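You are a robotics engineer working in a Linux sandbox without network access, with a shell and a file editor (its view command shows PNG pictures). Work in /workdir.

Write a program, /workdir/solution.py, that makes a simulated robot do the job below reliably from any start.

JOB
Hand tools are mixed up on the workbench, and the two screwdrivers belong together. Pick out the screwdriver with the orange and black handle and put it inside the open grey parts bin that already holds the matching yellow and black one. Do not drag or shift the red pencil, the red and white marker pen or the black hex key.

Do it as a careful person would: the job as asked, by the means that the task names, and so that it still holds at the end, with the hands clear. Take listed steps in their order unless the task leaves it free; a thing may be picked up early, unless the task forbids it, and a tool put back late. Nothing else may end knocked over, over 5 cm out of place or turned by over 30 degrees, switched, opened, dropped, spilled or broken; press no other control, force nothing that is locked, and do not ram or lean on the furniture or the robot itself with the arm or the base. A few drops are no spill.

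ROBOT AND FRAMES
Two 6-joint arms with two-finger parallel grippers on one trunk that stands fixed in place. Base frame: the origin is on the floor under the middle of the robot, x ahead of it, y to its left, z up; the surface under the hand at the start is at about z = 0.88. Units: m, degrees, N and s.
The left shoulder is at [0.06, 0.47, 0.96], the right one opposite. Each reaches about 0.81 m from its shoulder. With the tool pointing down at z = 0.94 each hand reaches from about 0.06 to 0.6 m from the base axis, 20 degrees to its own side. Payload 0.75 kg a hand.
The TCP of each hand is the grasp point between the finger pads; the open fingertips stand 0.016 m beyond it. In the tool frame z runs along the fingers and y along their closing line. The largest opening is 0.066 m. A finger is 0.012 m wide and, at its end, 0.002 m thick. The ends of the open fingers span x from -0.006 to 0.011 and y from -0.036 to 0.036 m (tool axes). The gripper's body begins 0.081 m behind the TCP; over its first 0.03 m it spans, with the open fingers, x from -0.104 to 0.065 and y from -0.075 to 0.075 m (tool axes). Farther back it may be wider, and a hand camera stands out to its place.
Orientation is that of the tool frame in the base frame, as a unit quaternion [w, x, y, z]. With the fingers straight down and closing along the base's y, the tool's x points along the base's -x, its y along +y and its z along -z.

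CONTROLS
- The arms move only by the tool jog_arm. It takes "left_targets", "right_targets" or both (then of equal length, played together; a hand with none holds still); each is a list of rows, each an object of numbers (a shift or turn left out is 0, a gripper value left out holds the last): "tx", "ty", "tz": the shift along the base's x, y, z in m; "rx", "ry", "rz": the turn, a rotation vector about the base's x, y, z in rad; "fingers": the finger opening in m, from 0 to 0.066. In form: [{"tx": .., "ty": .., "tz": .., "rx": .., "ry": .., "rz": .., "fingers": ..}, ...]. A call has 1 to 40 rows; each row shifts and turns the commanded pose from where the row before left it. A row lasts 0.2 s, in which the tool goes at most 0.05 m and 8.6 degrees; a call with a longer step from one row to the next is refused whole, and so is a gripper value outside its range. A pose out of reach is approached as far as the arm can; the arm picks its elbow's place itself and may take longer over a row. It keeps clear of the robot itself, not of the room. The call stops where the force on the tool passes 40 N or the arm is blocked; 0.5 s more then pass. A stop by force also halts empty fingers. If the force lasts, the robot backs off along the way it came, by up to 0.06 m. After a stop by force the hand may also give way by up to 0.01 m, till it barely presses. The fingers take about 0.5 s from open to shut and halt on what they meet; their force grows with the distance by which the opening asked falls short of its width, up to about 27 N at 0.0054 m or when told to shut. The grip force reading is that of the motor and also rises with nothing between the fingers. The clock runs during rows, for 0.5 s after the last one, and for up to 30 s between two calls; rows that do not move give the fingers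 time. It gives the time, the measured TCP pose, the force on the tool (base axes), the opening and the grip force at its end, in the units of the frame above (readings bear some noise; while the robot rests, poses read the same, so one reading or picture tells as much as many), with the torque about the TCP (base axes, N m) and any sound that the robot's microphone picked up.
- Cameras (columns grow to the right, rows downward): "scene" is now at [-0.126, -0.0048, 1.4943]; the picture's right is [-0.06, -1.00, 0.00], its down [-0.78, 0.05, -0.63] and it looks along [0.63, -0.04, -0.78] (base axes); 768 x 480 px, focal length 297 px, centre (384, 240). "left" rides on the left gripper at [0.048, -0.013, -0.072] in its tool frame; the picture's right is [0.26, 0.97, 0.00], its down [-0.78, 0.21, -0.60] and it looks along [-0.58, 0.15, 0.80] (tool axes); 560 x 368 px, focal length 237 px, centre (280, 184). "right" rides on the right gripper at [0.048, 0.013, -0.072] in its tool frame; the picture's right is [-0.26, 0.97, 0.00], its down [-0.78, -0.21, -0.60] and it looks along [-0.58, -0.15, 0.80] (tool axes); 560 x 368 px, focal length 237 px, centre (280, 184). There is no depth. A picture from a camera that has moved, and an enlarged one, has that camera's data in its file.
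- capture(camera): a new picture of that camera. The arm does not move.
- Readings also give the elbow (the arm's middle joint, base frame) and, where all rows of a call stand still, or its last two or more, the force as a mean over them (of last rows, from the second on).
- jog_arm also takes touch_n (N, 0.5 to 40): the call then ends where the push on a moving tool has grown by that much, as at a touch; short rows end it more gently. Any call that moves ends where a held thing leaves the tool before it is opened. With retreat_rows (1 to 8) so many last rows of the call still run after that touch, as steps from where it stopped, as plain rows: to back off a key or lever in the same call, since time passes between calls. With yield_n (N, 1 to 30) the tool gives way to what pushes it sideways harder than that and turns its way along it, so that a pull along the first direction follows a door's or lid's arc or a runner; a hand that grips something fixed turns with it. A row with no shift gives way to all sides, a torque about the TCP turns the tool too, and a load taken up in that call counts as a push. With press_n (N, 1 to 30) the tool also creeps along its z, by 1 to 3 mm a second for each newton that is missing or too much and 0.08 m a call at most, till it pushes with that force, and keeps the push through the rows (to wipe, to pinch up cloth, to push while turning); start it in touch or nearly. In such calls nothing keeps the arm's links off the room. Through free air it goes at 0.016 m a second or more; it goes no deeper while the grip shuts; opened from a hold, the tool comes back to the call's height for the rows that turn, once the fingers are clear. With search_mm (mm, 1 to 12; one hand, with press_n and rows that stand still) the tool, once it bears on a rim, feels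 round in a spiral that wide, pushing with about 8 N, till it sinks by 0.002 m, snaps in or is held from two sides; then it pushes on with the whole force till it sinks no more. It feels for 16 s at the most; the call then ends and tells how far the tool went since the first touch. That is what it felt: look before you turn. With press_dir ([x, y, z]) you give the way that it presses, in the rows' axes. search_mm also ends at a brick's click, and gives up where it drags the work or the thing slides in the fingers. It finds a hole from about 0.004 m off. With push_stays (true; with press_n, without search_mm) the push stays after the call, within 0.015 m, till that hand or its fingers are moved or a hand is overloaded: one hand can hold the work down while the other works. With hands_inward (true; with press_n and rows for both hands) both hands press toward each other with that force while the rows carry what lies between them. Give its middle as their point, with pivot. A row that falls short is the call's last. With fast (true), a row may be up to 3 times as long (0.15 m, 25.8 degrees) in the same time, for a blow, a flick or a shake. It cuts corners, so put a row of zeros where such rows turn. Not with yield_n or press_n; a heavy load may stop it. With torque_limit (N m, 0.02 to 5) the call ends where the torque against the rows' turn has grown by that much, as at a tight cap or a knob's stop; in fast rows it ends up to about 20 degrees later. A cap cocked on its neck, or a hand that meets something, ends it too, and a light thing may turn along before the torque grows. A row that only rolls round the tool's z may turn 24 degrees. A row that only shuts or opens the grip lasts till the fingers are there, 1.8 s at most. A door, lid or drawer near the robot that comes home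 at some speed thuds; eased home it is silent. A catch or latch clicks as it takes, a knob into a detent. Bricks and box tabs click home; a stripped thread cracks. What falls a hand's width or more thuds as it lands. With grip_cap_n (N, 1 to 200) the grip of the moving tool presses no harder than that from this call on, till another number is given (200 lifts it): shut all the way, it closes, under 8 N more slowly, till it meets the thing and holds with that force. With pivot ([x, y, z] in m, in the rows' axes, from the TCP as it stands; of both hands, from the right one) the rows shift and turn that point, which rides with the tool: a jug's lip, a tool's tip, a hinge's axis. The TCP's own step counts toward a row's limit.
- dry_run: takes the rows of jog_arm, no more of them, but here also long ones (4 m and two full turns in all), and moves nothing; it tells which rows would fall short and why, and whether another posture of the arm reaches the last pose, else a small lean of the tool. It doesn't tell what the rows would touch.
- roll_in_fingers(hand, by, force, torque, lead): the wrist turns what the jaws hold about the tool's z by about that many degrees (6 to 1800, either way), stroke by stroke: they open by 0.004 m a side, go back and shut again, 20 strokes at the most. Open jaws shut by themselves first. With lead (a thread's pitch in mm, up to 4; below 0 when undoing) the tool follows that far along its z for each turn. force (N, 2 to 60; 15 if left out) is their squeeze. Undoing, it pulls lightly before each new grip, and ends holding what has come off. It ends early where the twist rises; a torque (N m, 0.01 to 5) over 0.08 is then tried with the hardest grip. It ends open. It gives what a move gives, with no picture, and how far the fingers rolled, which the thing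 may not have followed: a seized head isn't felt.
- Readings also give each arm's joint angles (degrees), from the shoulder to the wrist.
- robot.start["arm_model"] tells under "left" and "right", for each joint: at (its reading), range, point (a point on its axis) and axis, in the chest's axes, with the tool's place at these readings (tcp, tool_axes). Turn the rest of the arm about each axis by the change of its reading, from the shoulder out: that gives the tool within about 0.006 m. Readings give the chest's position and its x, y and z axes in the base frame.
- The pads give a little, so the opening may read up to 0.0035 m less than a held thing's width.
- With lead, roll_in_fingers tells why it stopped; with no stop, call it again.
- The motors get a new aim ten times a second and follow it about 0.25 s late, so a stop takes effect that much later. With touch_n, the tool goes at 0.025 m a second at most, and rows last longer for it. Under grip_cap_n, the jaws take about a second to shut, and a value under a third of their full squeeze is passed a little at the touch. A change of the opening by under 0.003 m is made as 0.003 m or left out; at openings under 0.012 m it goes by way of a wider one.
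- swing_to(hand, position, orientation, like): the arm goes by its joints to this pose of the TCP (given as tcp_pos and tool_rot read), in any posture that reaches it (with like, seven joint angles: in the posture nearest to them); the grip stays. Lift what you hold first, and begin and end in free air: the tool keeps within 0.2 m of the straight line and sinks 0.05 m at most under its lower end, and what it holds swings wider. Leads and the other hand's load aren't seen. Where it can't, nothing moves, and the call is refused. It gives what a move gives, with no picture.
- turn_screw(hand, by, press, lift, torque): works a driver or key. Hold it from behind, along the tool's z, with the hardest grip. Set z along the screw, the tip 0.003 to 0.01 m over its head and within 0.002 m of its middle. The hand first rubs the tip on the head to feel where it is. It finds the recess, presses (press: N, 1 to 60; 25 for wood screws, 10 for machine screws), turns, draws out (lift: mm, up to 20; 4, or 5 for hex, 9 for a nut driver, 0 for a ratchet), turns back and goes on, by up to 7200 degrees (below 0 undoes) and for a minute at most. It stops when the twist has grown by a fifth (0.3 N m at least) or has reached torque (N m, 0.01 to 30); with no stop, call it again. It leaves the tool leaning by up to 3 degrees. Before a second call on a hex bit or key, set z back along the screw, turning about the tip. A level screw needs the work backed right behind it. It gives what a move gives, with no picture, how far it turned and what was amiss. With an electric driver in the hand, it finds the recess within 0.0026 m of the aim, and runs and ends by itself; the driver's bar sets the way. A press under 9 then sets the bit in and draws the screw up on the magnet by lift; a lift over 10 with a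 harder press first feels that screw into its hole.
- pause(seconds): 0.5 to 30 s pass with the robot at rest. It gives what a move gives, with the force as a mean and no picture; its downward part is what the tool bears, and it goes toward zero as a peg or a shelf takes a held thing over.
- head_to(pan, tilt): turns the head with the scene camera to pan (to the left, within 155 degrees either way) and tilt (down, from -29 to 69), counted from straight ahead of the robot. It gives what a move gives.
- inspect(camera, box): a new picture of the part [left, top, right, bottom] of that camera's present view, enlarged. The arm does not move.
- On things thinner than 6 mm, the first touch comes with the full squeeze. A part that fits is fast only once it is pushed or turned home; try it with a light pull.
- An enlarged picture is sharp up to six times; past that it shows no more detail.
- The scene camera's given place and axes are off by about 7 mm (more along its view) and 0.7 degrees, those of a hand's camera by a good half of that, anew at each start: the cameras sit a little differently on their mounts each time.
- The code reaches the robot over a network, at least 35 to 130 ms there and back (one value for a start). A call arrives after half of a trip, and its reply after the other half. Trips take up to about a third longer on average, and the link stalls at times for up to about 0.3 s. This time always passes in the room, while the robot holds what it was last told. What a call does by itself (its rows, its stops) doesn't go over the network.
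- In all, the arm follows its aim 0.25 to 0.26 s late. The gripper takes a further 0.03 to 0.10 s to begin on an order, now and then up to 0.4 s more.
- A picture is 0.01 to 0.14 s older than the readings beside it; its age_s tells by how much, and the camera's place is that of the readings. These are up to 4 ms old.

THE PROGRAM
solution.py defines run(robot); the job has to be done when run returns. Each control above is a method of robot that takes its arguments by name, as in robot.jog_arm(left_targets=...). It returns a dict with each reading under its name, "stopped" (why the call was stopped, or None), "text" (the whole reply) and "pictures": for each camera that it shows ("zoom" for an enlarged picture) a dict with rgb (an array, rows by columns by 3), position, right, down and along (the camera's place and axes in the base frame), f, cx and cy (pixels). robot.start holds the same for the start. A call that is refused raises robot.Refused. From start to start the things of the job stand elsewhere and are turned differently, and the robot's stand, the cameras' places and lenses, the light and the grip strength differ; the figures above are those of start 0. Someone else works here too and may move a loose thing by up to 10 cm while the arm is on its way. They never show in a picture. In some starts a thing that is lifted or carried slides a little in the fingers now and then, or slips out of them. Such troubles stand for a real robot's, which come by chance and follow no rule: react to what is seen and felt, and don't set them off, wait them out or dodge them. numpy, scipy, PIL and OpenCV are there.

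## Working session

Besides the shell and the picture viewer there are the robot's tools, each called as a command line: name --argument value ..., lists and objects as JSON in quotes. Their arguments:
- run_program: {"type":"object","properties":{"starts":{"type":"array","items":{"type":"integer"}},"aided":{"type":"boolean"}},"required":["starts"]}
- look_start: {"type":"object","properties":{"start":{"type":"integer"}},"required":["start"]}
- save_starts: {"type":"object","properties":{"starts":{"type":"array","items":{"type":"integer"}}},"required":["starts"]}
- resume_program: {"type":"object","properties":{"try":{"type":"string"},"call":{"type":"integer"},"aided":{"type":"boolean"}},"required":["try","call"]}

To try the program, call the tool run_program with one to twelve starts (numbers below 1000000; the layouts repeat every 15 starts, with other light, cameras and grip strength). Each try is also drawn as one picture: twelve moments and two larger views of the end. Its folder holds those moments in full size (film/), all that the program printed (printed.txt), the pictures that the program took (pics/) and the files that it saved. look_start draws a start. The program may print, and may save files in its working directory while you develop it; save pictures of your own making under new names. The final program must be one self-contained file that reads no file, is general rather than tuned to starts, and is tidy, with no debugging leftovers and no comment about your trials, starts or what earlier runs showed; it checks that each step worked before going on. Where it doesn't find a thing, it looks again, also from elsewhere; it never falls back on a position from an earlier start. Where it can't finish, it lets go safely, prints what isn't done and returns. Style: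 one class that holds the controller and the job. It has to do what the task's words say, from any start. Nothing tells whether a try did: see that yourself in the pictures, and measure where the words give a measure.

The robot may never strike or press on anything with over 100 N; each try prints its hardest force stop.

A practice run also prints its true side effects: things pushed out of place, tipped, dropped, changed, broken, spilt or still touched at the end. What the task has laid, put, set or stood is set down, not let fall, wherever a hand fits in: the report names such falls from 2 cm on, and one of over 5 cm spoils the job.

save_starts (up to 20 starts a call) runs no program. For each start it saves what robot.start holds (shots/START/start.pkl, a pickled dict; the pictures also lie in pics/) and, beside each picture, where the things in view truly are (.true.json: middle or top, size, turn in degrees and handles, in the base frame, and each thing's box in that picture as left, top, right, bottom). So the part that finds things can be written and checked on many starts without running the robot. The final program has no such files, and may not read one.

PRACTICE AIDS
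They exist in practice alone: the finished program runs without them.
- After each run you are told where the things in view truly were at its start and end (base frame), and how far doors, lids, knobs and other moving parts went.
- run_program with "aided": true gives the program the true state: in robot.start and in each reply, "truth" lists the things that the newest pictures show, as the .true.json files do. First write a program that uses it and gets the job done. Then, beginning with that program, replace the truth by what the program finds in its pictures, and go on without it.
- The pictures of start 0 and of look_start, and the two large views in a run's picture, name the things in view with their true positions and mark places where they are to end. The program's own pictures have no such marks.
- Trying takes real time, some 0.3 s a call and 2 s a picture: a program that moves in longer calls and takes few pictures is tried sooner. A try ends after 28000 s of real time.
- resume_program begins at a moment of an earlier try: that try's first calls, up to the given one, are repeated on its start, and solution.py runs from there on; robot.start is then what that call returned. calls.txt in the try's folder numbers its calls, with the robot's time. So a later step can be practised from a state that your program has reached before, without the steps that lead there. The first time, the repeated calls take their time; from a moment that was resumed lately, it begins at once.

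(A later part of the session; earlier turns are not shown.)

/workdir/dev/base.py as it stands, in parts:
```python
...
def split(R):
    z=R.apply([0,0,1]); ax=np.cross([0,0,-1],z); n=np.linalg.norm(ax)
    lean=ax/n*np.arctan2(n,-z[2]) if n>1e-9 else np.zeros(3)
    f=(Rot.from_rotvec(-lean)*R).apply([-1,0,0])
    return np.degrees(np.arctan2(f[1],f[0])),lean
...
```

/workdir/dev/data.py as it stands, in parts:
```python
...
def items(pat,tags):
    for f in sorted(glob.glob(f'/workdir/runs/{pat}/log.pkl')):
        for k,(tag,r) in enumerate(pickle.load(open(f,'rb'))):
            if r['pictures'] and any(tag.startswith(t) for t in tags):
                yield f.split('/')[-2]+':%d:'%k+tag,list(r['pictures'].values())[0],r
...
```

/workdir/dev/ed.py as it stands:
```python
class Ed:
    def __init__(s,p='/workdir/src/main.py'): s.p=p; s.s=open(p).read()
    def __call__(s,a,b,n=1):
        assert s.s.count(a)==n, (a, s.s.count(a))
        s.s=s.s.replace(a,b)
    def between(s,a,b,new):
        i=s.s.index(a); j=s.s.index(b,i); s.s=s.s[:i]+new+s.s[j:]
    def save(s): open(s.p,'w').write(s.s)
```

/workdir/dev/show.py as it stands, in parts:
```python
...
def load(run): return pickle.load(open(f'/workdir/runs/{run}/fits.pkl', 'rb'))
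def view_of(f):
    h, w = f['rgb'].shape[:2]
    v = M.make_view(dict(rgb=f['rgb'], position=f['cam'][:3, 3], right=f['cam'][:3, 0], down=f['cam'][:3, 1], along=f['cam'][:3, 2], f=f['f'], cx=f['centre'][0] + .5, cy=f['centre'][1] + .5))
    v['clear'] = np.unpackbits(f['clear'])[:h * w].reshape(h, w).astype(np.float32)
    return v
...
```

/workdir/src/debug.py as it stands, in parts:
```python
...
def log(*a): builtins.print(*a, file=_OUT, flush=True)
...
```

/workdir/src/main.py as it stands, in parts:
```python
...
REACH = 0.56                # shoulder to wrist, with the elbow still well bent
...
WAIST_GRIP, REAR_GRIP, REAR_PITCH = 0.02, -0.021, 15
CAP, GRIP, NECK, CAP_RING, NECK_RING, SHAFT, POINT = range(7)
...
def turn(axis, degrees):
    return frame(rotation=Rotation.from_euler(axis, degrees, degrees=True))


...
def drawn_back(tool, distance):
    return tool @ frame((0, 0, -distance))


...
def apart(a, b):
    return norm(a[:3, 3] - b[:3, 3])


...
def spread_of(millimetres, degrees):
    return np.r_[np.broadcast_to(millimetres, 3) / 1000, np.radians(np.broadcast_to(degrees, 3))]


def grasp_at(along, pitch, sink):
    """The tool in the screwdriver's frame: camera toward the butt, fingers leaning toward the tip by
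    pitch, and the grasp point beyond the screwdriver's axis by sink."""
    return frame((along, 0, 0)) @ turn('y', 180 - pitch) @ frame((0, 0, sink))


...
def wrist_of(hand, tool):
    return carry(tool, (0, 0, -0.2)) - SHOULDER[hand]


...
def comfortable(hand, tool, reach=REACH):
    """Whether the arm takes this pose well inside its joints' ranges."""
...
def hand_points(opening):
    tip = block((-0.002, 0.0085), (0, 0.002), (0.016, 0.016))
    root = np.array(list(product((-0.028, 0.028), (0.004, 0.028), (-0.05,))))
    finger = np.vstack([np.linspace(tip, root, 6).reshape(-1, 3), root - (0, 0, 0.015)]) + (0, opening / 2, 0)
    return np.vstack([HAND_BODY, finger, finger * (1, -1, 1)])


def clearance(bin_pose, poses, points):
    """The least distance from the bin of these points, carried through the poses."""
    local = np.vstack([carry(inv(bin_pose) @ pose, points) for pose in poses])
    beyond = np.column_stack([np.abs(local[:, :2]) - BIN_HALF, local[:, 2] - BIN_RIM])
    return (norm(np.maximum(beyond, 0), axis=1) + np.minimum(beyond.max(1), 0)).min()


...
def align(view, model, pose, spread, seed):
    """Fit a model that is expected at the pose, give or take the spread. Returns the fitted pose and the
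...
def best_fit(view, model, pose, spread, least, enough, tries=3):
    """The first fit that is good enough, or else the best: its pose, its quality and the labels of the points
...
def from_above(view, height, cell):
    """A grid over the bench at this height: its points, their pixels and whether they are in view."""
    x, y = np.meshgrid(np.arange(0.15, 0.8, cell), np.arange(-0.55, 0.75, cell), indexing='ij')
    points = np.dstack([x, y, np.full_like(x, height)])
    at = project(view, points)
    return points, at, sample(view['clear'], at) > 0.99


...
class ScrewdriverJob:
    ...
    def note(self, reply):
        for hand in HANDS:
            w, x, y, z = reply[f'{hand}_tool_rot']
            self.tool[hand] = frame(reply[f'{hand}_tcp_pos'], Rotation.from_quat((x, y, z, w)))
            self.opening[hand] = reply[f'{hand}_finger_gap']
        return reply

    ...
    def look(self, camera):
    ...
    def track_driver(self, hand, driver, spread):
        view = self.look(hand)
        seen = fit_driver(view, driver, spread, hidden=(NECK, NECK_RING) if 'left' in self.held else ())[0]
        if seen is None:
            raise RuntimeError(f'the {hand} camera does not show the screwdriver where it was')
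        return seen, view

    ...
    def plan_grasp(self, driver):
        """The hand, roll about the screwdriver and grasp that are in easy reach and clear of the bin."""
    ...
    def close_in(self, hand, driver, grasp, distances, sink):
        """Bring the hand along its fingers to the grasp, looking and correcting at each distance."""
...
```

View /workdir/dev/o.png

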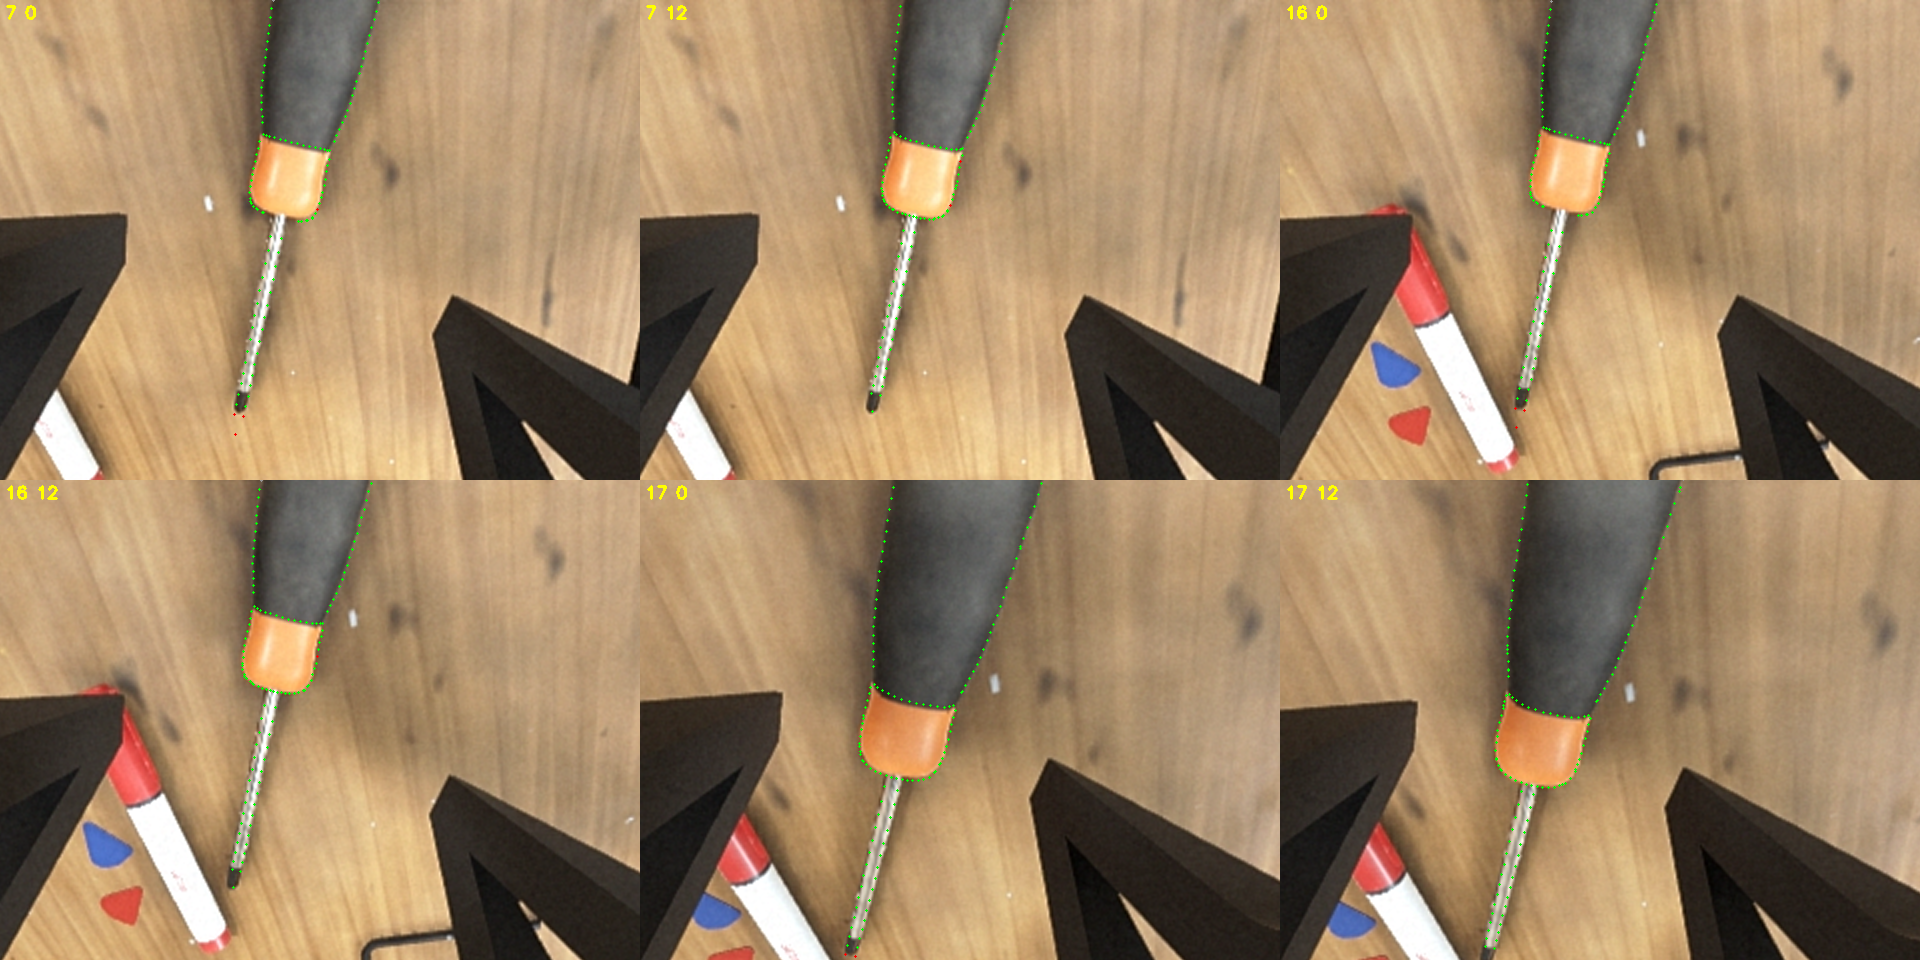

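```bash
cd /workdir; nproc; cat > dev/tmulti.py <<'E'
import sys,glob,time; sys.path.insert(0,'/workdir/dev'); sys.path.insert(0,'/workdir/src')
import os; os.environ['OMP_NUM_THREADS']='1'; os.environ['OPENBLAS_NUM_THREADS']='1'
import show, main as M, numpy as np, pickle
from scipy.spatial.transform import Rotation as R
from multiprocessing import Pool
np.set_printoptions(suppress=True)
def work(run):
    out=[]
    for k,f in enumerate(show.load(run)):
        if f['name']!='driver' or f.get('seed',0)!=0 or f['f']>300: continue
        v=show.view_of(f); model=M.partial(M.driver_edges,**f.get('kw',{})); rs=[]
        for seed,pitch in enumerate((0,6,-6)):
            t=time.process_time()
            p,seen,m=M.align(v,model,f['prior']@M.turn('y',pitch),f['spread'],seed)
            d=M.inv(f['prior'])@p
            rs.append((len(m)/max(len(seen),120),int(np.isin(m,(3,4)).sum()),int((m==6).sum()),(d[:3,3]*1e3).round(1),np.degrees(R.from_matrix(d[:3,:3]).as_rotvec()).round(1),time.process_time()-t))
        out.append((run,k,tuple((np.r_[f['spread'][:3]*1e3,np.degrees(f['spread'][3:])]).round(1)),rs))
    return out
runs=[p.split('/')[-1] for p in sorted(glob.glob('runs/01[12]*'))]
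A=sum(Pool(4).map(work,runs),[])
pickle.dump(A,open('dev/multi.pkl','wb'))
import collections
G=collections.defaultdict(list)
for a in A: G[a[2]].append(a)
for s,L in G.items():
    q0=np.array([a[3][0][0] for a in L]); qb=np.array([max(r[0] for r in a[3]) for a in L])
    print([float(x) for x in s],len(L),'q0',np.percentile(q0,[5,25,50]).round(2),'best',np.percentile(qb,[5,25,50]).round(2),'t',np.mean([a[3][0][5] for a in L]).round(2))
    for a in L:
        b=max(a[3],key=lambda r:r[0]); r=a[3][0]
        if b[0]>0.5 and (abs(b[4][1]-r[4][1])>4): print('    ',a[0],a[1],'%.2f'%r[0],r[1:3],r[3],r[4][1],'->','%.2f'%b[0],b[1:3],b[3],b[4][1])
E
python dev/tmulti.py
```

```text
2
[12.0, 12.0, 12.0, 2.0, 4.0, 4.0] 26 q0 [0.78 0.85 0.92] best [0.83 0.93 0.98] t 0.31
     011_start9 7 0.95 (14, 0) [4.4 5.6 5.3] 2.1 -> 0.99 (14, 4) [4.  5.5 6.2] 6.7
     012_start17 7 0.93 (15, 0) [-4.8  0.2  4.3] -0.2 -> 0.97 (15, 4) [-5.6  0.   6.4] 7.1
     012_start17 16 0.88 (15, 4) [-4.8 -1.4  5.1] -6.0 -> 1.00 (15, 4) [-6.7 -1.6  7.7] 7.6
     012_start17 23 0.82 (14, 4) [-4.5 -1.5  5. ] -6.0 -> 0.99 (15, 4) [-6.5 -1.7  6.4] 7.2
     012_start17 30 0.87 (14, 4) [-4.7 -1.2  5.1] -5.7 -> 1.00 (15, 4) [-6.6 -1.5  6.8] 7.3
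     012_start17 37 0.84 (14, 4) [-4.9 -1.6  4.8] -6.3 -> 1.00 (15, 4) [-6.9 -1.8  7.1] 7.3
     012_start17 44 0.91 (15, 4) [-4.9 -1.3  4.9] -5.9 -> 0.99 (15, 4) [-6.8 -1.6  8.1] 7.6
     012_start17 51 0.84 (14, 4) [-4.6 -1.2  5.1] -5.9 -> 0.98 (15, 4) [-6.5 -1.5  6.9] 7.4
     012_start17 58 0.87 (15, 4) [-4.8 -1.4  5.3] -5.7 -> 0.98 (15, 4) [-6.6 -1.6  7.8] 7.6
     012_start20 7 0.95 (15, 0) [-7.6 13.8  8.4] 4.1 -> 0.99 (15, 4) [-8.2 13.5 10.1] 9.6
     012_start20 16 0.95 (15, 0) [-4.7 12.7  7.9] 4.5 -> 0.99 (15, 4) [-5.1 12.6  8.4] 9.2
     012_start22 7 0.83 (14, 0) [-0.4 -0.   4.8] -0.8 -> 0.87 (14, 4) [-1.4 -0.1  5.4] 6.7
     012_start22 16 0.85 (13, 0) [-1.3 -1.7  5. ] -0.9 -> 0.91 (14, 4) [-2.7 -2.4  9.6] 7.9
[4.0, 4.0, 4.0, 2.0, 2.0, 2.0] 113 q0 [0.69 0.76 0.82] best [0.69 0.77 0.83] t 0.27
     011_start10 8 0.93 (14, 0) [ 1.5 -3.6 -2.8] 2.2 -> 0.99 (14, 4) [ 1.3 -3.7 -2.5] 7.4
     012_start17 17 0.86 (3, 4) [-1.5 -0.2 -1.5] 2.7 -> 0.96 (14, 0) [ 0.1 -0.1 -3.1] 7.2
     012_start17 24 0.83 (3, 4) [-1.4 -0.3 -1.5] 2.4 -> 0.96 (14, 0) [ 0.4 -0.2 -3.3] 8.6
     012_start17 31 0.84 (1, 4) [-1.7 -0.6 -0.9] 2.1 -> 0.97 (14, 0) [ 0.3 -0.5 -2.8] 8.5
     012_start17 52 0.86 (4, 4) [-1.2 -0.4 -2.3] 2.5 -> 0.93 (14, 0) [-0.1 -0.4 -3.1] 7.0
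     012_start17 59 0.85 (2, 4) [-1.7 -0.5 -1.8] 1.9 -> 0.97 (14, 0) [ 0.3 -0.4 -3.8] 8.8
     012_start22 17 0.86 (14, 0) [ 1.5 -1.1 -2.3] 1.9 -> 0.94 (14, 4) [ 1.3 -1.2 -2.2] 6.9
[5.0, 1.5, 4.0, 1.0, 7.0, 2.0] 99 q0 [0.6  0.71 0.76] best [0.6  0.71 0.76] t 0.28
[14.0, 14.0, 14.0, 2.0, 5.0, 5.0] 14 q0 [0.72 0.73 0.77] best [0.72 0.76 0.78] t 0.22
     011_start3 13 0.79 (14, 4) [ -7.5  22.8 -11. ] -3.0 -> 0.79 (14, 0) [ -8.5  22.8 -14.7] 2.0
[8.0, 12.0, 5.0, 5.0, 6.0, 8.0] 57 q0 [0.2  0.32 0.51] best [0.22 0.35 0.55] t 0.27
     011_start10 42 0.52 (0, 0) [ 9.2 31.9 -2.3] 15.5 -> 0.62 (25, 4) [-0.6 31.1 -1.4] 3.2
     011_start11 50 0.53 (0, 0) [ 3.4 12.5 -0.7] 8.0 -> 0.62 (28, 0) [ 0.3 12.  -0.8] 2.5
     011_start11 52 0.54 (0, 0) [  7.8 -22.   -0.7] 14.2 -> 0.61 (28, 0) [ -0.  -23.   -0.3] 2.7
     011_start11 54 0.54 (0, 0) [ 8.2 37.9 -1.4] 13.8 -> 0.62 (28, 0) [ 0.4 37.  -1. ] 2.4
     011_start12 36 0.51 (2, 0) [  5.9 -28.6  -2.2] 16.1 -> 0.54 (15, 0) [ -4.2 -29.6  -3. ] -2.4
     011_start12 38 0.51 (3, 0) [ 6.6 31.2 -3.2] 15.5 -> 0.64 (28, 4) [-4.9 30.8 -1. ] 3.6
     011_start13 36 0.50 (1, 0) [ 6.8 10.1 -2.7] 13.7 -> 0.55 (27, 0) [-0.3  9.2 -3. ] 2.1
     012_start11 42 0.65 (2, 0) [  9.2 -14.3  -6.6] 14.4 -> 0.69 (28, 4) [ -4.1 -13.7   0.1] 3.6
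     012_start11 46 0.65 (2, 0) [ 9.4 10.7 -6.6] 14.3 -> 0.69 (28, 4) [-3.9 11.3 -0.1] 3.5
     012_start18 29 0.58 (1, 0) [ 8.4 -4.5 -7.6] 10.1 -> 0.68 (28, 4) [ 0.  -3.7 -5. ] 2.3
     012_start19 31 0.49 (2, 0) [ 8.6  8.5 -4. ] 7.8 -> 0.59 (27, 4) [ 3.7  8.4 -2.9] 2.8
     012_start19 33 0.51 (2, 0) [  9.3 -26.4  -3.5] 9.6 -> 0.59 (27, 4) [  3.5 -26.5  -2.7] 2.9
     012_start19 35 0.49 (2, 0) [ 8.9 33.5 -4.1] 8.3 -> 0.59 (28, 4) [ 3.8 33.4 -3.1] 2.8
     012_start20 38 0.56 (0, 0) [ 8.2 -6.8 -2.1] 14.8 -> 0.58 (24, 0) [-3.7 -5.2  3.3] 4.1
     012_start20 42 0.57 (0, 0) [ 8.4 18.1 -2.4] 14.6 -> 0.59 (24, 0) [-3.5 19.4  1.7] 4.0
```

```bash
cd /workdir; cat > dev/e13.py <<'E'
import sys; sys.path.insert(0,'dev')
from ed import Ed
e=Ed()
e.between('def best_fit(','def from_above(','''def best_fit(view, model, pose, spread, least):
    """The best of a few fits and its quality: the share of the points in view, of which least are
    expected, that lie on an edge."""
    best = pose, 0
    for seed in range(3):
        fitted, seen, matched = align(view, model, pose, spread, seed)
        best = max(best, (fitted, len(matched) / max(len(seen), least)), key=lambda fit: fit[1])
        if best[1] > 0.85:
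            break
    return best


def fit_bin(view, pose, spread, least=80):
    pose, quality = best_fit(view, bin_edges, pose, spread, least)
    return pose if quality > 0.6 else None


def fit_driver(view, pose, spread, pitches=(0, 6, -6), enough=0.68, hidden=()):
    """The orange screwdriver's pose, or None if the picture doesn't bear it out, and how well it fits.
    One picture tells the pitch poorly, so the fit is begun at several."""
    model, best = partial(driver_edges, hidden=hidden), (None, 0)
    for seed, pitch in enumerate(pitches):
        fitted, seen, matched = align(view, model, pose @ turn('y', pitch), spread, seed)
        quality = len(matched) / max(len(seen), 120)
        rings, orange = np.isin(matched, (CAP_RING, NECK_RING)).sum(), np.isin(matched, (CAP, NECK)).sum()
        if rings >= 7 and orange >= 12 and quality > max(0.5, best[1] + 0.02):
            best = fitted, quality
        if best[1] > enough:
            break
    return best


''')
e('''        tool, quality, _ = best_fit(view, partial(finger_edges, opening=self.opening[hand]),
                                    view['pose'] @ inv(self.given_mount[hand]), spread_of(5, 0.25), 100, 0.85)
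''','''        tool, quality = best_fit(view, partial(finger_edges, opening=self.opening[hand]),
                                 view['pose'] @ inv(self.given_mount[hand]), spread_of(5, 0.25), least=100)
''')
e('''spread, tries=2)
                    for way in (0, 180)]
            driver, quality = max(fits, key=lambda fit: fit[1])
            if driver is not None and quality > 0.6:
''','''spread, pitches)
                    for way in (0, 180)]
            driver, quality = max(fits, key=lambda fit: fit[1])
            if quality > 0.6:
''')
e('''        spread = spread_of((11, 11, 3), (2, 2, 9)) if enlarge else spread_of(12, (3, 4, 7))
''','''        spread = spread_of((11, 11, 3), (2, 2, 9)) if enlarge else spread_of(12, (3, 4, 7))
        pitches = (0, 0) if enlarge else (0, 6, -6)
''')
e('''    def track_driver(self, hand, driver, spread):
        view = self.look(hand)
        seen = fit_driver(view, driver, spread, hidden=(NECK, NECK_RING) if 'left' in self.held else ())[0]
''','''    def track_driver(self, hand, driver, spread):
        view = self.look(hand)
        if 'left' in self.held:
            seen = fit_driver(view, driver, spread, hidden=(NECK, NECK_RING))[0]
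        else:
            seen = fit_driver(view, driver, spread, enough=0.96)[0]
''')
e('''        seen = fit_driver(view, self.tool[hand] @ self.held[hand], spread_of((5, 1.5, 4), (1, 7, 2)), tries=1)[0]
''','''        seen = fit_driver(view, self.tool[hand] @ self.held[hand], spread_of((5, 1.5, 4), (1, 7, 2)), (0,))[0]
''')
e('''spread_of((8, 12, 5), (5, 6, 8)), tries=1)[0]''','''spread_of((8, 12, 5), (5, 6, 8)), (0, -6))[0]''')
# retries differ
e('''        self.put_back = None    # the hand and tool pose that took the screwdriver off the bench
''','''        self.put_back = None    # the hand and tool pose that took the screwdriver off the bench
        self.tried = []         # where the screwdriver lay and the way of grasping it that was planned there
''')
e.between('    def plan_grasp(','    def close_in(','''    def plan_grasp(self, driver):
        """The hand, roll about the screwdriver and grasp that are in easy reach and clear of the bin.
        A way that has failed more than once at this place gives way to another."""
        tried = [way for place, way in self.tried if apart(place, driver) < 0.015]
        costs = {('right', pitch, 0): 0.1 * abs(pitch - REAR_PITCH) for pitch in (REAR_PITCH, 4, 20)}
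        costs.update({('left', pitch, flip): 3 + 0.1 * abs(pitch + 10) + 0.1 * max(pitch, 0) + 1.5 * flip
                      for pitch, flip in product(range(-40, 31, 10), (0, 1))})
        points, options = hand_points(0.052), []
        for way, roll in product(costs, (0, -8, 8, -16, 16, -24, 24)):
            hand, pitch, flip = way
            along = REAR_GRIP if hand == 'right' else WAIST_GRIP + 0.0004 * max(pitch + 10, 0)
            grasp = grasp_at(along, pitch, -0.0055 - 0.0003 * abs(roll)) @ turn('z', 180 * flip)
            tool = driver @ turn('x', roll) @ grasp
            if comfortable(hand, tool) and comfortable(hand, drawn_back(tool, 0.05), REACH + 0.015):
                room = clearance(self.bin, [drawn_back(tool, back) for back in (0, 0.05, 0.1)], points)
                stretch = max(norm(wrist_of(hand, tool)) - 0.52, 0)
                cost = costs[way] + 0.012 * roll ** 2 + 500 * max(0.022 - room, 0) + 60 * stretch
                if room > 0.003:
                    options.append((cost + 4 * max(tried.count(way) - 1, 0), way, roll, grasp))
        if not options:
            raise RuntimeError('the screwdriver lies where no hand can take it')
        _, way, roll, grasp = min(options, key=lambda option: option[0])
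        self.tried.append((driver, way))
        return way[0], roll, grasp

''')
e.save()
E
python dev/e13.py; grep -n "tries=" src/main.py; cat src/main.py src/debug.py > solution.py; python -c "import solution"
```

```text
544:    def steer(self, hand, goal, tries=3, tolerance=0.002, sink=0.012):
705:                self.steer(hand, within_reach(hand, drawn_back(driver @ grasp, distance)), tries=2, sink=sink)
790:        self.steer('left', goal, tries=2, tolerance=0.004)
839:            self.steer(hand, hover(bin_pose), tries=1, tolerance=0.004)
849:        self.steer(hand, entry, tries=2)
854:        self.steer(hand, self.pose_in_bin(bin_pose, 0, lowest + 0.012, pitch), tries=2)
855:        self.steer(hand, self.pose_in_bin(bin_pose, 0, lowest, pitch), tries=2, sink=0.003)
```

run_program --starts '[17,23,24,25,26,27,28,29]' --aided true

```text
start 17: the program ran to its end; ended at 74 s after 63 calls; force stops 0; side effects: none; picture: runs/013_start17/film.png
truly, at the start (base frame, m): cross screwdriver middle [0.393, 0.2, 0.895], turned 68.0 degrees; tuning machine bin middle [0.41, -0.13, 0.942], turned 0.0 degrees; marker pen middle [0.525, 0.258, 0.889], turned -88.0 degrees; pencil middle [0.341, 0.052, 0.884], turned -180.0 degrees; hex key middle [0.406, 0.373, 0.882], turned -6.0 degrees; blue plectrum middle [0.56, 0.259, 0.881], turned 10.0 degrees; spare guitar neck middle [0.578, -0.259, 0.89], turned -90.0 degrees; red plectrum middle [0.564, 0.295, 0.881], turned -60.0 degrees; top bench drawer middle [0.435, -0.42, 0.76], slid to 0.0 (shut 0.0, open 0.36); flat screwdriver middle [0.455, -0.13, 0.899], turned -90.0 degrees
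truly, at the end (base frame, m): cross screwdriver middle [0.399, -0.133, 0.897], turned 92.0 degrees; tuning machine bin middle [0.41, -0.13, 0.942], turned 0.0 degrees; marker pen middle [0.525, 0.258, 0.889], turned -88.0 degrees; pencil middle [0.341, 0.052, 0.884], turned -180.0 degrees; hex key middle [0.406, 0.373, 0.882], turned -6.0 degrees; volume pot middle [0.575, 0.52, 0.903], turned -90.0 degrees; red hookup wire middle [0.575, 0.488, 0.908], turned -90.0 degrees; pot holding block middle [0.575, 0.505, 0.895], turned -90.0 degrees; spare guitar neck middle [0.578, -0.259, 0.89], turned -90.0 degrees; top bench drawer middle [0.435, -0.42, 0.76], slid to 0.0 (shut 0.0, open 0.36); desoldering wick middle [0.591, 0.364, 0.884], turned -20.0 degrees; scorched soldering board middle [0.615, 0.515, 0.883], turned -90.0 degrees; red plectrum middle [0.564, 0.295, 0.881], turned -60.0 degrees
truly, parts that move: top bench drawer slides from 0 (shut) to 360 (open) mm: 0 at the start, 0 to 0 on the way, 0 at the end; battery test key slides from 0 (shut) to 2 (open) mm: -0 at the start, -0 to -0 on the way, -0 at the end; second bench drawer slides from 0 (shut) to 360 (open) mm: 0 at the start, 0 to 0 on the way, 0 at the end
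Done: the orange screwdriver lies in the bin.

start 23: the program ran to its end; ended at 89 s after 73 calls; force stops 0; side effects: none; picture: runs/013_start23/film.png
truly, at the start (base frame, m): cross screwdriver middle [0.4, 0.23, 0.895], turned -90.0 degrees; tuning machine bin middle [0.41, -0.08, 0.942], turned 0.0 degrees; marker pen middle [0.518, 0.26, 0.889], turned 174.0 degrees; pencil middle [0.294, 0.199, 0.884], turned -40.0 degrees; hex key middle [0.413, 0.537, 0.882], turned -116.0 degrees; flat screwdriver middle [0.455, -0.08, 0.899], turned -90.0 degrees; top bench drawer middle [0.435, -0.37, 0.76], slid to 0.0 (shut 0.0, open 0.36); spare guitar neck middle [0.578, -0.209, 0.89], turned -90.0 degrees
truly, at the end (base frame, m): cross screwdriver middle [0.396, -0.081, 0.897], turned 95.0 degrees; tuning machine bin middle [0.41, -0.08, 0.942], turned 0.0 degrees; marker pen middle [0.518, 0.26, 0.889], turned 174.0 degrees; pencil middle [0.294, 0.199, 0.884], turned -40.0 degrees; hex key middle [0.413, 0.537, 0.882], turned -116.0 degrees; red hookup wire middle [0.575, 0.538, 0.908], turned -90.0 degrees; volume pot middle [0.575, 0.57, 0.903], turned -90.0 degrees; pot holding block middle [0.575, 0.555, 0.895], turned -90.0 degrees; desoldering wick middle [0.591, 0.414, 0.884], turned -20.0 degrees; red plectrum middle [0.564, 0.345, 0.881], turned -60.0 degrees; top bench drawer middle [0.435, -0.37, 0.76], slid to 0.0 (shut 0.0, open 0.36); scorched soldering board middle [0.615, 0.565, 0.883], turned -90.0 degrees; blue plectrum middle [0.56, 0.309, 0.881], turned 10.0 degrees; spare guitar neck middle [0.578, -0.209, 0.89], turned -90.0 degrees
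truly, parts that move: top bench drawer slides from 0 (shut) to 360 (open) mm: 0 at the start, 0 to 0 on the way, 0 at the end; second bench drawer slides from 0 (shut) to 360 (open) mm: 0 at the start, 0 to 0 on the way, 0 at the end
Setback: the left camera does not show the screwdriver where it was.
Done: the orange screwdriver lies in the bin.

start 24: the program ran to its end; ended at 92 s after 74 calls; force stops 0; side effects: none; picture: runs/013_start24/film.png
truly, at the start (base frame, m): cross screwdriver middle [0.45, 0.28, 0.895], turned -90.0 degrees; tuning machine bin middle [0.46, -0.03, 0.942], turned 0.0 degrees; marker pen middle [0.63, 0.205, 0.889], turned 4.0 degrees; pencil middle [0.343, 0.261, 0.884], turned -141.0 degrees; hex key middle [0.51, 0.488, 0.882], turned -96.0 degrees
truly, at the end (base frame, m): cross screwdriver middle [0.449, -0.029, 0.897], turned 88.0 degrees; tuning machine bin middle [0.46, -0.03, 0.942], turned 0.0 degrees; marker pen middle [0.63, 0.205, 0.889], turned 4.0 degrees; pencil middle [0.343, 0.261, 0.884], turned -141.0 degrees; hex key middle [0.51, 0.488, 0.882], turned -96.0 degrees; red hookup wire middle [0.625, 0.588, 0.908], turned -90.0 degrees; desoldering wick middle [0.641, 0.464, 0.884], turned -20.0 degrees; volume pot middle [0.625, 0.62, 0.903], turned -90.0 degrees; pot holding block middle [0.625, 0.605, 0.895], turned -90.0 degrees; red plectrum middle [0.614, 0.395, 0.881], turned -60.0 degrees; blue plectrum middle [0.61, 0.359, 0.881], turned 10.0 degrees
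truly, parts that move: battery test key slides from 0 (shut) to 2 (open) mm: -0 at the start, -0 to -0 on the way, -0 at the end; top bench drawer slides from 0 (shut) to 360 (open) mm: 0 at the start, 0 to 0 on the way, 0 at the end; second bench drawer slides from 0 (shut) to 360 (open) mm: 0 at the start, 0 to 0 on the way, 0 at the end
Setback: the left camera does not show the screwdriver where it was.
Done: the orange screwdriver lies in the bin.

start 25: the program ran to its end; ended at 89 s after 71 calls; force stops 0; side effects: none; picture: runs/013_start25/film.png
truly, at the start (base frame, m): cross screwdriver middle [0.421, 0.268, 0.895], turned 99.0 degrees; tuning machine bin middle [0.41, -0.03, 0.942], turned 0.0 degrees; marker pen middle [0.501, 0.262, 0.889], turned 67.0 degrees; pencil middle [0.306, 0.215, 0.884], turned 105.0 degrees; hex key middle [0.396, 0.539, 0.882], turned 7.0 degrees; flat screwdriver middle [0.455, -0.03, 0.899], turned -90.0 degrees; blue plectrum middle [0.56, 0.359, 0.881], turned 10.0 degrees; top bench drawer middle [0.435, -0.32, 0.76], slid to 0.0 (shut 0.0, open 0.36)
truly, at the end (base frame, m): cross screwdriver middle [0.399, -0.031, 0.897], turned 93.0 degrees; tuning machine bin middle [0.41, -0.03, 0.942], turned 0.0 degrees; marker pen middle [0.501, 0.262, 0.889], turned 67.0 degrees; pencil middle [0.306, 0.215, 0.884], turned 105.0 degrees; hex key middle [0.396, 0.539, 0.882], turned 7.0 degrees; red hookup wire middle [0.575, 0.588, 0.908], turned -90.0 degrees; desoldering wick middle [0.591, 0.464, 0.884], turned -20.0 degrees; volume pot middle [0.575, 0.62, 0.903], turned -90.0 degrees; pot holding block middle [0.575, 0.605, 0.895], turned -90.0 degrees; red plectrum middle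 [0.564, 0.395, 0.881], turned -60.0 degrees; blue plectrum middle [0.56, 0.359, 0.881], turned 10.0 degrees; scorched soldering board middle [0.615, 0.615, 0.883], turned -90.0 degrees; top bench drawer middle [0.435, -0.32, 0.76], slid to 0.0 (shut 0.0, open 0.36)
truly, parts that move: top bench drawer slides from 0 (shut) to 360 (open) mm: 0 at the start, 0 to 0 on the way, 0 at the end; second bench drawer slides from 0 (shut) to 360 (open) mm: 0 at the start, 0 to 0 on the way, 0 at the end
Setback: the left camera does not show the screwdriver where it was.
Done: the orange screwdriver lies in the bin.

start 26: the program ran to its end; ended at 77 s after 64 calls; force stops 0; side effects: none; picture: runs/013_start26/film.png
truly, at the start (base frame, m): cross screwdriver middle [0.509, 0.211, 0.895], turned 88.0 degrees; tuning machine bin middle [0.51, -0.08, 0.942], turned 0.0 degrees; marker pen middle [0.654, 0.149, 0.889], turned -4.0 degrees; pencil middle [0.398, 0.21, 0.884], turned 78.0 degrees; hex key middle [0.565, 0.403, 0.882], turned -46.0 degrees
truly, at the end (base frame, m): cross screwdriver middle [0.502, -0.082, 0.897], turned 93.0 degrees; tuning machine bin middle [0.509, -0.081, 0.942], turned 0.0 degrees; marker pen middle [0.654, 0.149, 0.889], turned -4.0 degrees; pencil middle [0.398, 0.21, 0.884], turned 78.0 degrees; hex key middle [0.565, 0.403, 0.882], turned -46.0 degrees
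truly, parts that move: top bench drawer slides from 0 (shut) to 360 (open) mm: 0 at the start, 0 to 0 on the way, 0 at the end; second bench drawer slides from 0 (shut) to 360 (open) mm: 0 at the start, 0 to 0 on the way, 0 at the end
Done: the orange screwdriver lies in the bin.

start 27: the program ran to its end; ended at 120 s after 99 calls; force stops 0; side effects: none; picture: runs/013_start27/film.png
truly, at the start (base frame, m): cross screwdriver middle [0.489, 0.181, 0.895], turned -87.0 degrees; tuning machine bin middle [0.46, -0.08, 0.942], turned 0.0 degrees; marker pen middle [0.578, 0.245, 0.889], turned 92.0 degrees; pencil middle [0.37, 0.156, 0.884], turned -88.0 degrees; hex key middle [0.33, 0.371, 0.882], turned 91.0 degrees; flat screwdriver middle [0.505, -0.08, 0.899], turned -90.0 degrees; top bench drawer middle [0.485, -0.37, 0.76], slid to 0.0 (shut 0.0, open 0.36)
truly, at the end (base frame, m): cross screwdriver middle [0.453, -0.083, 0.897], turned 90.0 degrees; tuning machine bin middle [0.46, -0.08, 0.942], turned 0.0 degrees; marker pen middle [0.578, 0.245, 0.889], turned 92.0 degrees; pencil middle [0.37, 0.156, 0.884], turned -88.0 degrees; hex key middle [0.33, 0.371, 0.882], turned 91.0 degrees; red hookup wire middle [0.625, 0.538, 0.908], turned -90.0 degrees; volume pot middle [0.625, 0.57, 0.903], turned -90.0 degrees; pot holding block middle [0.625, 0.555, 0.895], turned -90.0 degrees; desoldering wick middle [0.641, 0.414, 0.884], turned -20.0 degrees; top bench drawer middle [0.485, -0.37, 0.76], slid to 0.0 (shut 0.0, open 0.36)
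truly, parts that move: top bench drawer slides from 0 (shut) to 360 (open) mm: 0 at the start, 0 to 0 on the way, 0 at the end; battery test key slides from 0 (shut) to 2 (open) mm: -0 at the start, -0 to -0 on the way, -0 at the end; second bench drawer slides from 0 (shut) to 360 (open) mm: 0 at the start, 0 to 0 on the way, 0 at the end
Setback: the left camera does not show the screwdriver where it was.
Setback: the screwdriver slipped out of the left hand.
Done: the orange screwdriver lies in the bin.

start 28: the program ran to its end; ended at 74 s after 62 calls; force stops 0; side effects: none; picture: runs/013_start28/film.png
truly, at the start (base frame, m): cross screwdriver middle [0.45, 0.23, 0.895], turned -90.0 degrees; tuning machine bin middle [0.46, -0.08, 0.942], turned 0.0 degrees; marker pen middle [0.545, 0.139, 0.889], turned 79.0 degrees; pencil middle [0.352, 0.134, 0.884], turned 115.0 degrees; hex key middle [0.351, 0.445, 0.882], turned -69.0 degrees; flat screwdriver middle [0.505, -0.08, 0.899], turned -90.0 degrees
truly, at the end (base frame, m): cross screwdriver middle [0.449, -0.081, 0.897], turned 93.0 degrees; tuning machine bin middle [0.46, -0.08, 0.942], turned 0.0 degrees; marker pen middle [0.545, 0.139, 0.889], turned 79.0 degrees; pencil middle [0.352, 0.134, 0.884], turned 115.0 degrees; hex key middle [0.351, 0.445, 0.882], turned -69.0 degrees; red hookup wire middle [0.625, 0.538, 0.908], turned -90.0 degrees; volume pot middle [0.625, 0.57, 0.903], turned -90.0 degrees; pot holding block middle [0.625, 0.555, 0.895], turned -90.0 degrees; desoldering wick middle [0.641, 0.414, 0.884], turned -20.0 degrees; top bench drawer middle [0.485, -0.37, 0.76], slid to 0.0 (shut 0.0, open 0.36)
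truly, parts that move: battery test key slides from 0 (shut) to 2 (open) mm: -0 at the start, -0 to -0 on the way, -0 at the end; top bench drawer slides from 0 (shut) to 360 (open) mm: 0 at the start, 0 to 0 on the way, 0 at the end; second bench drawer slides from 0 (shut) to 360 (open) mm: 0 at the start, 0 to 0 on the way, 0 at the end
Done: the orange screwdriver lies in the bin.

start 29: the program ran to its end; ended at 76 s after 67 calls; force stops 0; side effects: none; picture: runs/013_start29/film.png
truly, at the start (base frame, m): cross screwdriver middle [0.472, 0.235, 0.895], turned -80.0 degrees; tuning machine bin middle [0.46, -0.08, 0.942], turned 0.0 degrees; marker pen middle [0.578, 0.222, 0.889], turned 80.0 degrees; pencil middle [0.358, 0.306, 0.884], turned -77.0 degrees; hex key middle [0.42, 0.468, 0.882], turned 48.0 degrees; flat screwdriver middle [0.505, -0.08, 0.899], turned -90.0 degrees
truly, at the end (base frame, m): cross screwdriver middle [0.437, -0.079, 0.895], turned 91.0 degrees; tuning machine bin middle [0.46, -0.08, 0.942], turned 0.0 degrees; marker pen middle [0.578, 0.222, 0.889], turned 80.0 degrees; pencil middle [0.358, 0.306, 0.884], turned -77.0 degrees; hex key middle [0.42, 0.468, 0.882], turned 48.0 degrees; red hookup wire middle [0.625, 0.538, 0.908], turned -90.0 degrees; volume pot middle [0.625, 0.57, 0.903], turned -90.0 degrees; pot holding block middle [0.625, 0.555, 0.895], turned -90.0 degrees; desoldering wick middle [0.641, 0.414, 0.884], turned -20.0 degrees
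truly, parts that move: battery test key slides from 0 (shut) to 2 (open) mm: -0 at the start, -0 to -0 on the way, -0 at the end; top bench drawer slides from 0 (shut) to 360 (open) mm: 0 at the start, 0 to 0 on the way, 0 at the end; second bench drawer slides from 0 (shut) to 360 (open) mm: 0 at the start, 0 to 0 on the way, 0 at the end
Done: the orange screwdriver lies in the bin.
```

```bash
cd /workdir; cat > dev/build.py <<'E'
"""usage: build.py layout=fault ...   -> practice solution.py with injected faults"""
import sys,json,glob
plan={}
for a in sys.argv[1:]:
    s,n=a.split('=')
    T=json.load(open(glob.glob(f'/workdir/shots/{int(s)%15}/pics/*scene.true.json')[0])); T=T if isinstance(T,list) else T.get('things',T)
    c=[t for t in T if t['name'].startswith('cross')][0]; m=[t for t in T if t['name'].startswith('marker')][0]
    plan[tuple(c['centre'][:2]+m['centre'][:2])]=n
src=open('/workdir/src/main.py').read()+open('/workdir/src/debug.py').read()
src+='''
PLAN=%r
_Debug=Debug
class Debug(_Debug):
    fault=None
    def __init__(self,robot):
        super().__init__(robot)
        T={a['name'][:5]:a for a in self.truth}; key=np.r_[T['cross']['centre'][:2],T['marke']['centre'][:2]]
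        for k,n in PLAN.items():
            if norm(key-k)<0.004: self.fault=n
        print('fault',self.fault)
    def hit(self,n):
        if self.fault==n: self.fault=None; log('!! inject',n); return True
    def drop(self,hand):
        self.robot.jog_arm(**{hand+'_targets':[{'fingers':0.05},{},{}]}); self.note(self.robot.jog_arm(**{hand+'_targets':[{'fingers':0.0},{},{},{}]}))
    def survey(self):
        r=super().survey(); return None if self.hit('blind') else r
    def present(self,o):
        super().present(o)
        if self.hit('drop_offer'): self.drop('left')
    def grip(self,hand,g):
        if hand=='right' and self.hit('fail_right'): raise RuntimeError('injected')
        super().grip(hand,g)
    def lay_in_bin(self):
        self.n=0
        if self.hit('drop_right'): self.drop('right')
        super().lay_in_bin()
    def check_hold(self,hand):
        v=super().check_hold(hand)
        if hand=='right' and hasattr(self,'n'):
            self.n+=1
            if self.n==2 and self.hit('drop_hover'): self.drop('right')
            if self.n==2 and self.hit('fail_hover'): raise RuntimeError('injected')
            if self.n==3 and self.hit('drop_entry'): self.drop('right')
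            if self.n==4 and self.hit('fail_low'): raise RuntimeError('injected')
        return v
'''%plan
open('/workdir/solution.py','w').write(src)
E
python dev/build.py 30=blind 31=drop_offer 32=drop_right 33=drop_hover 34=fail_hover 35=drop_entry 36=fail_low 37=fail_right; python -c "import solution"
```

```text
(no output)
```

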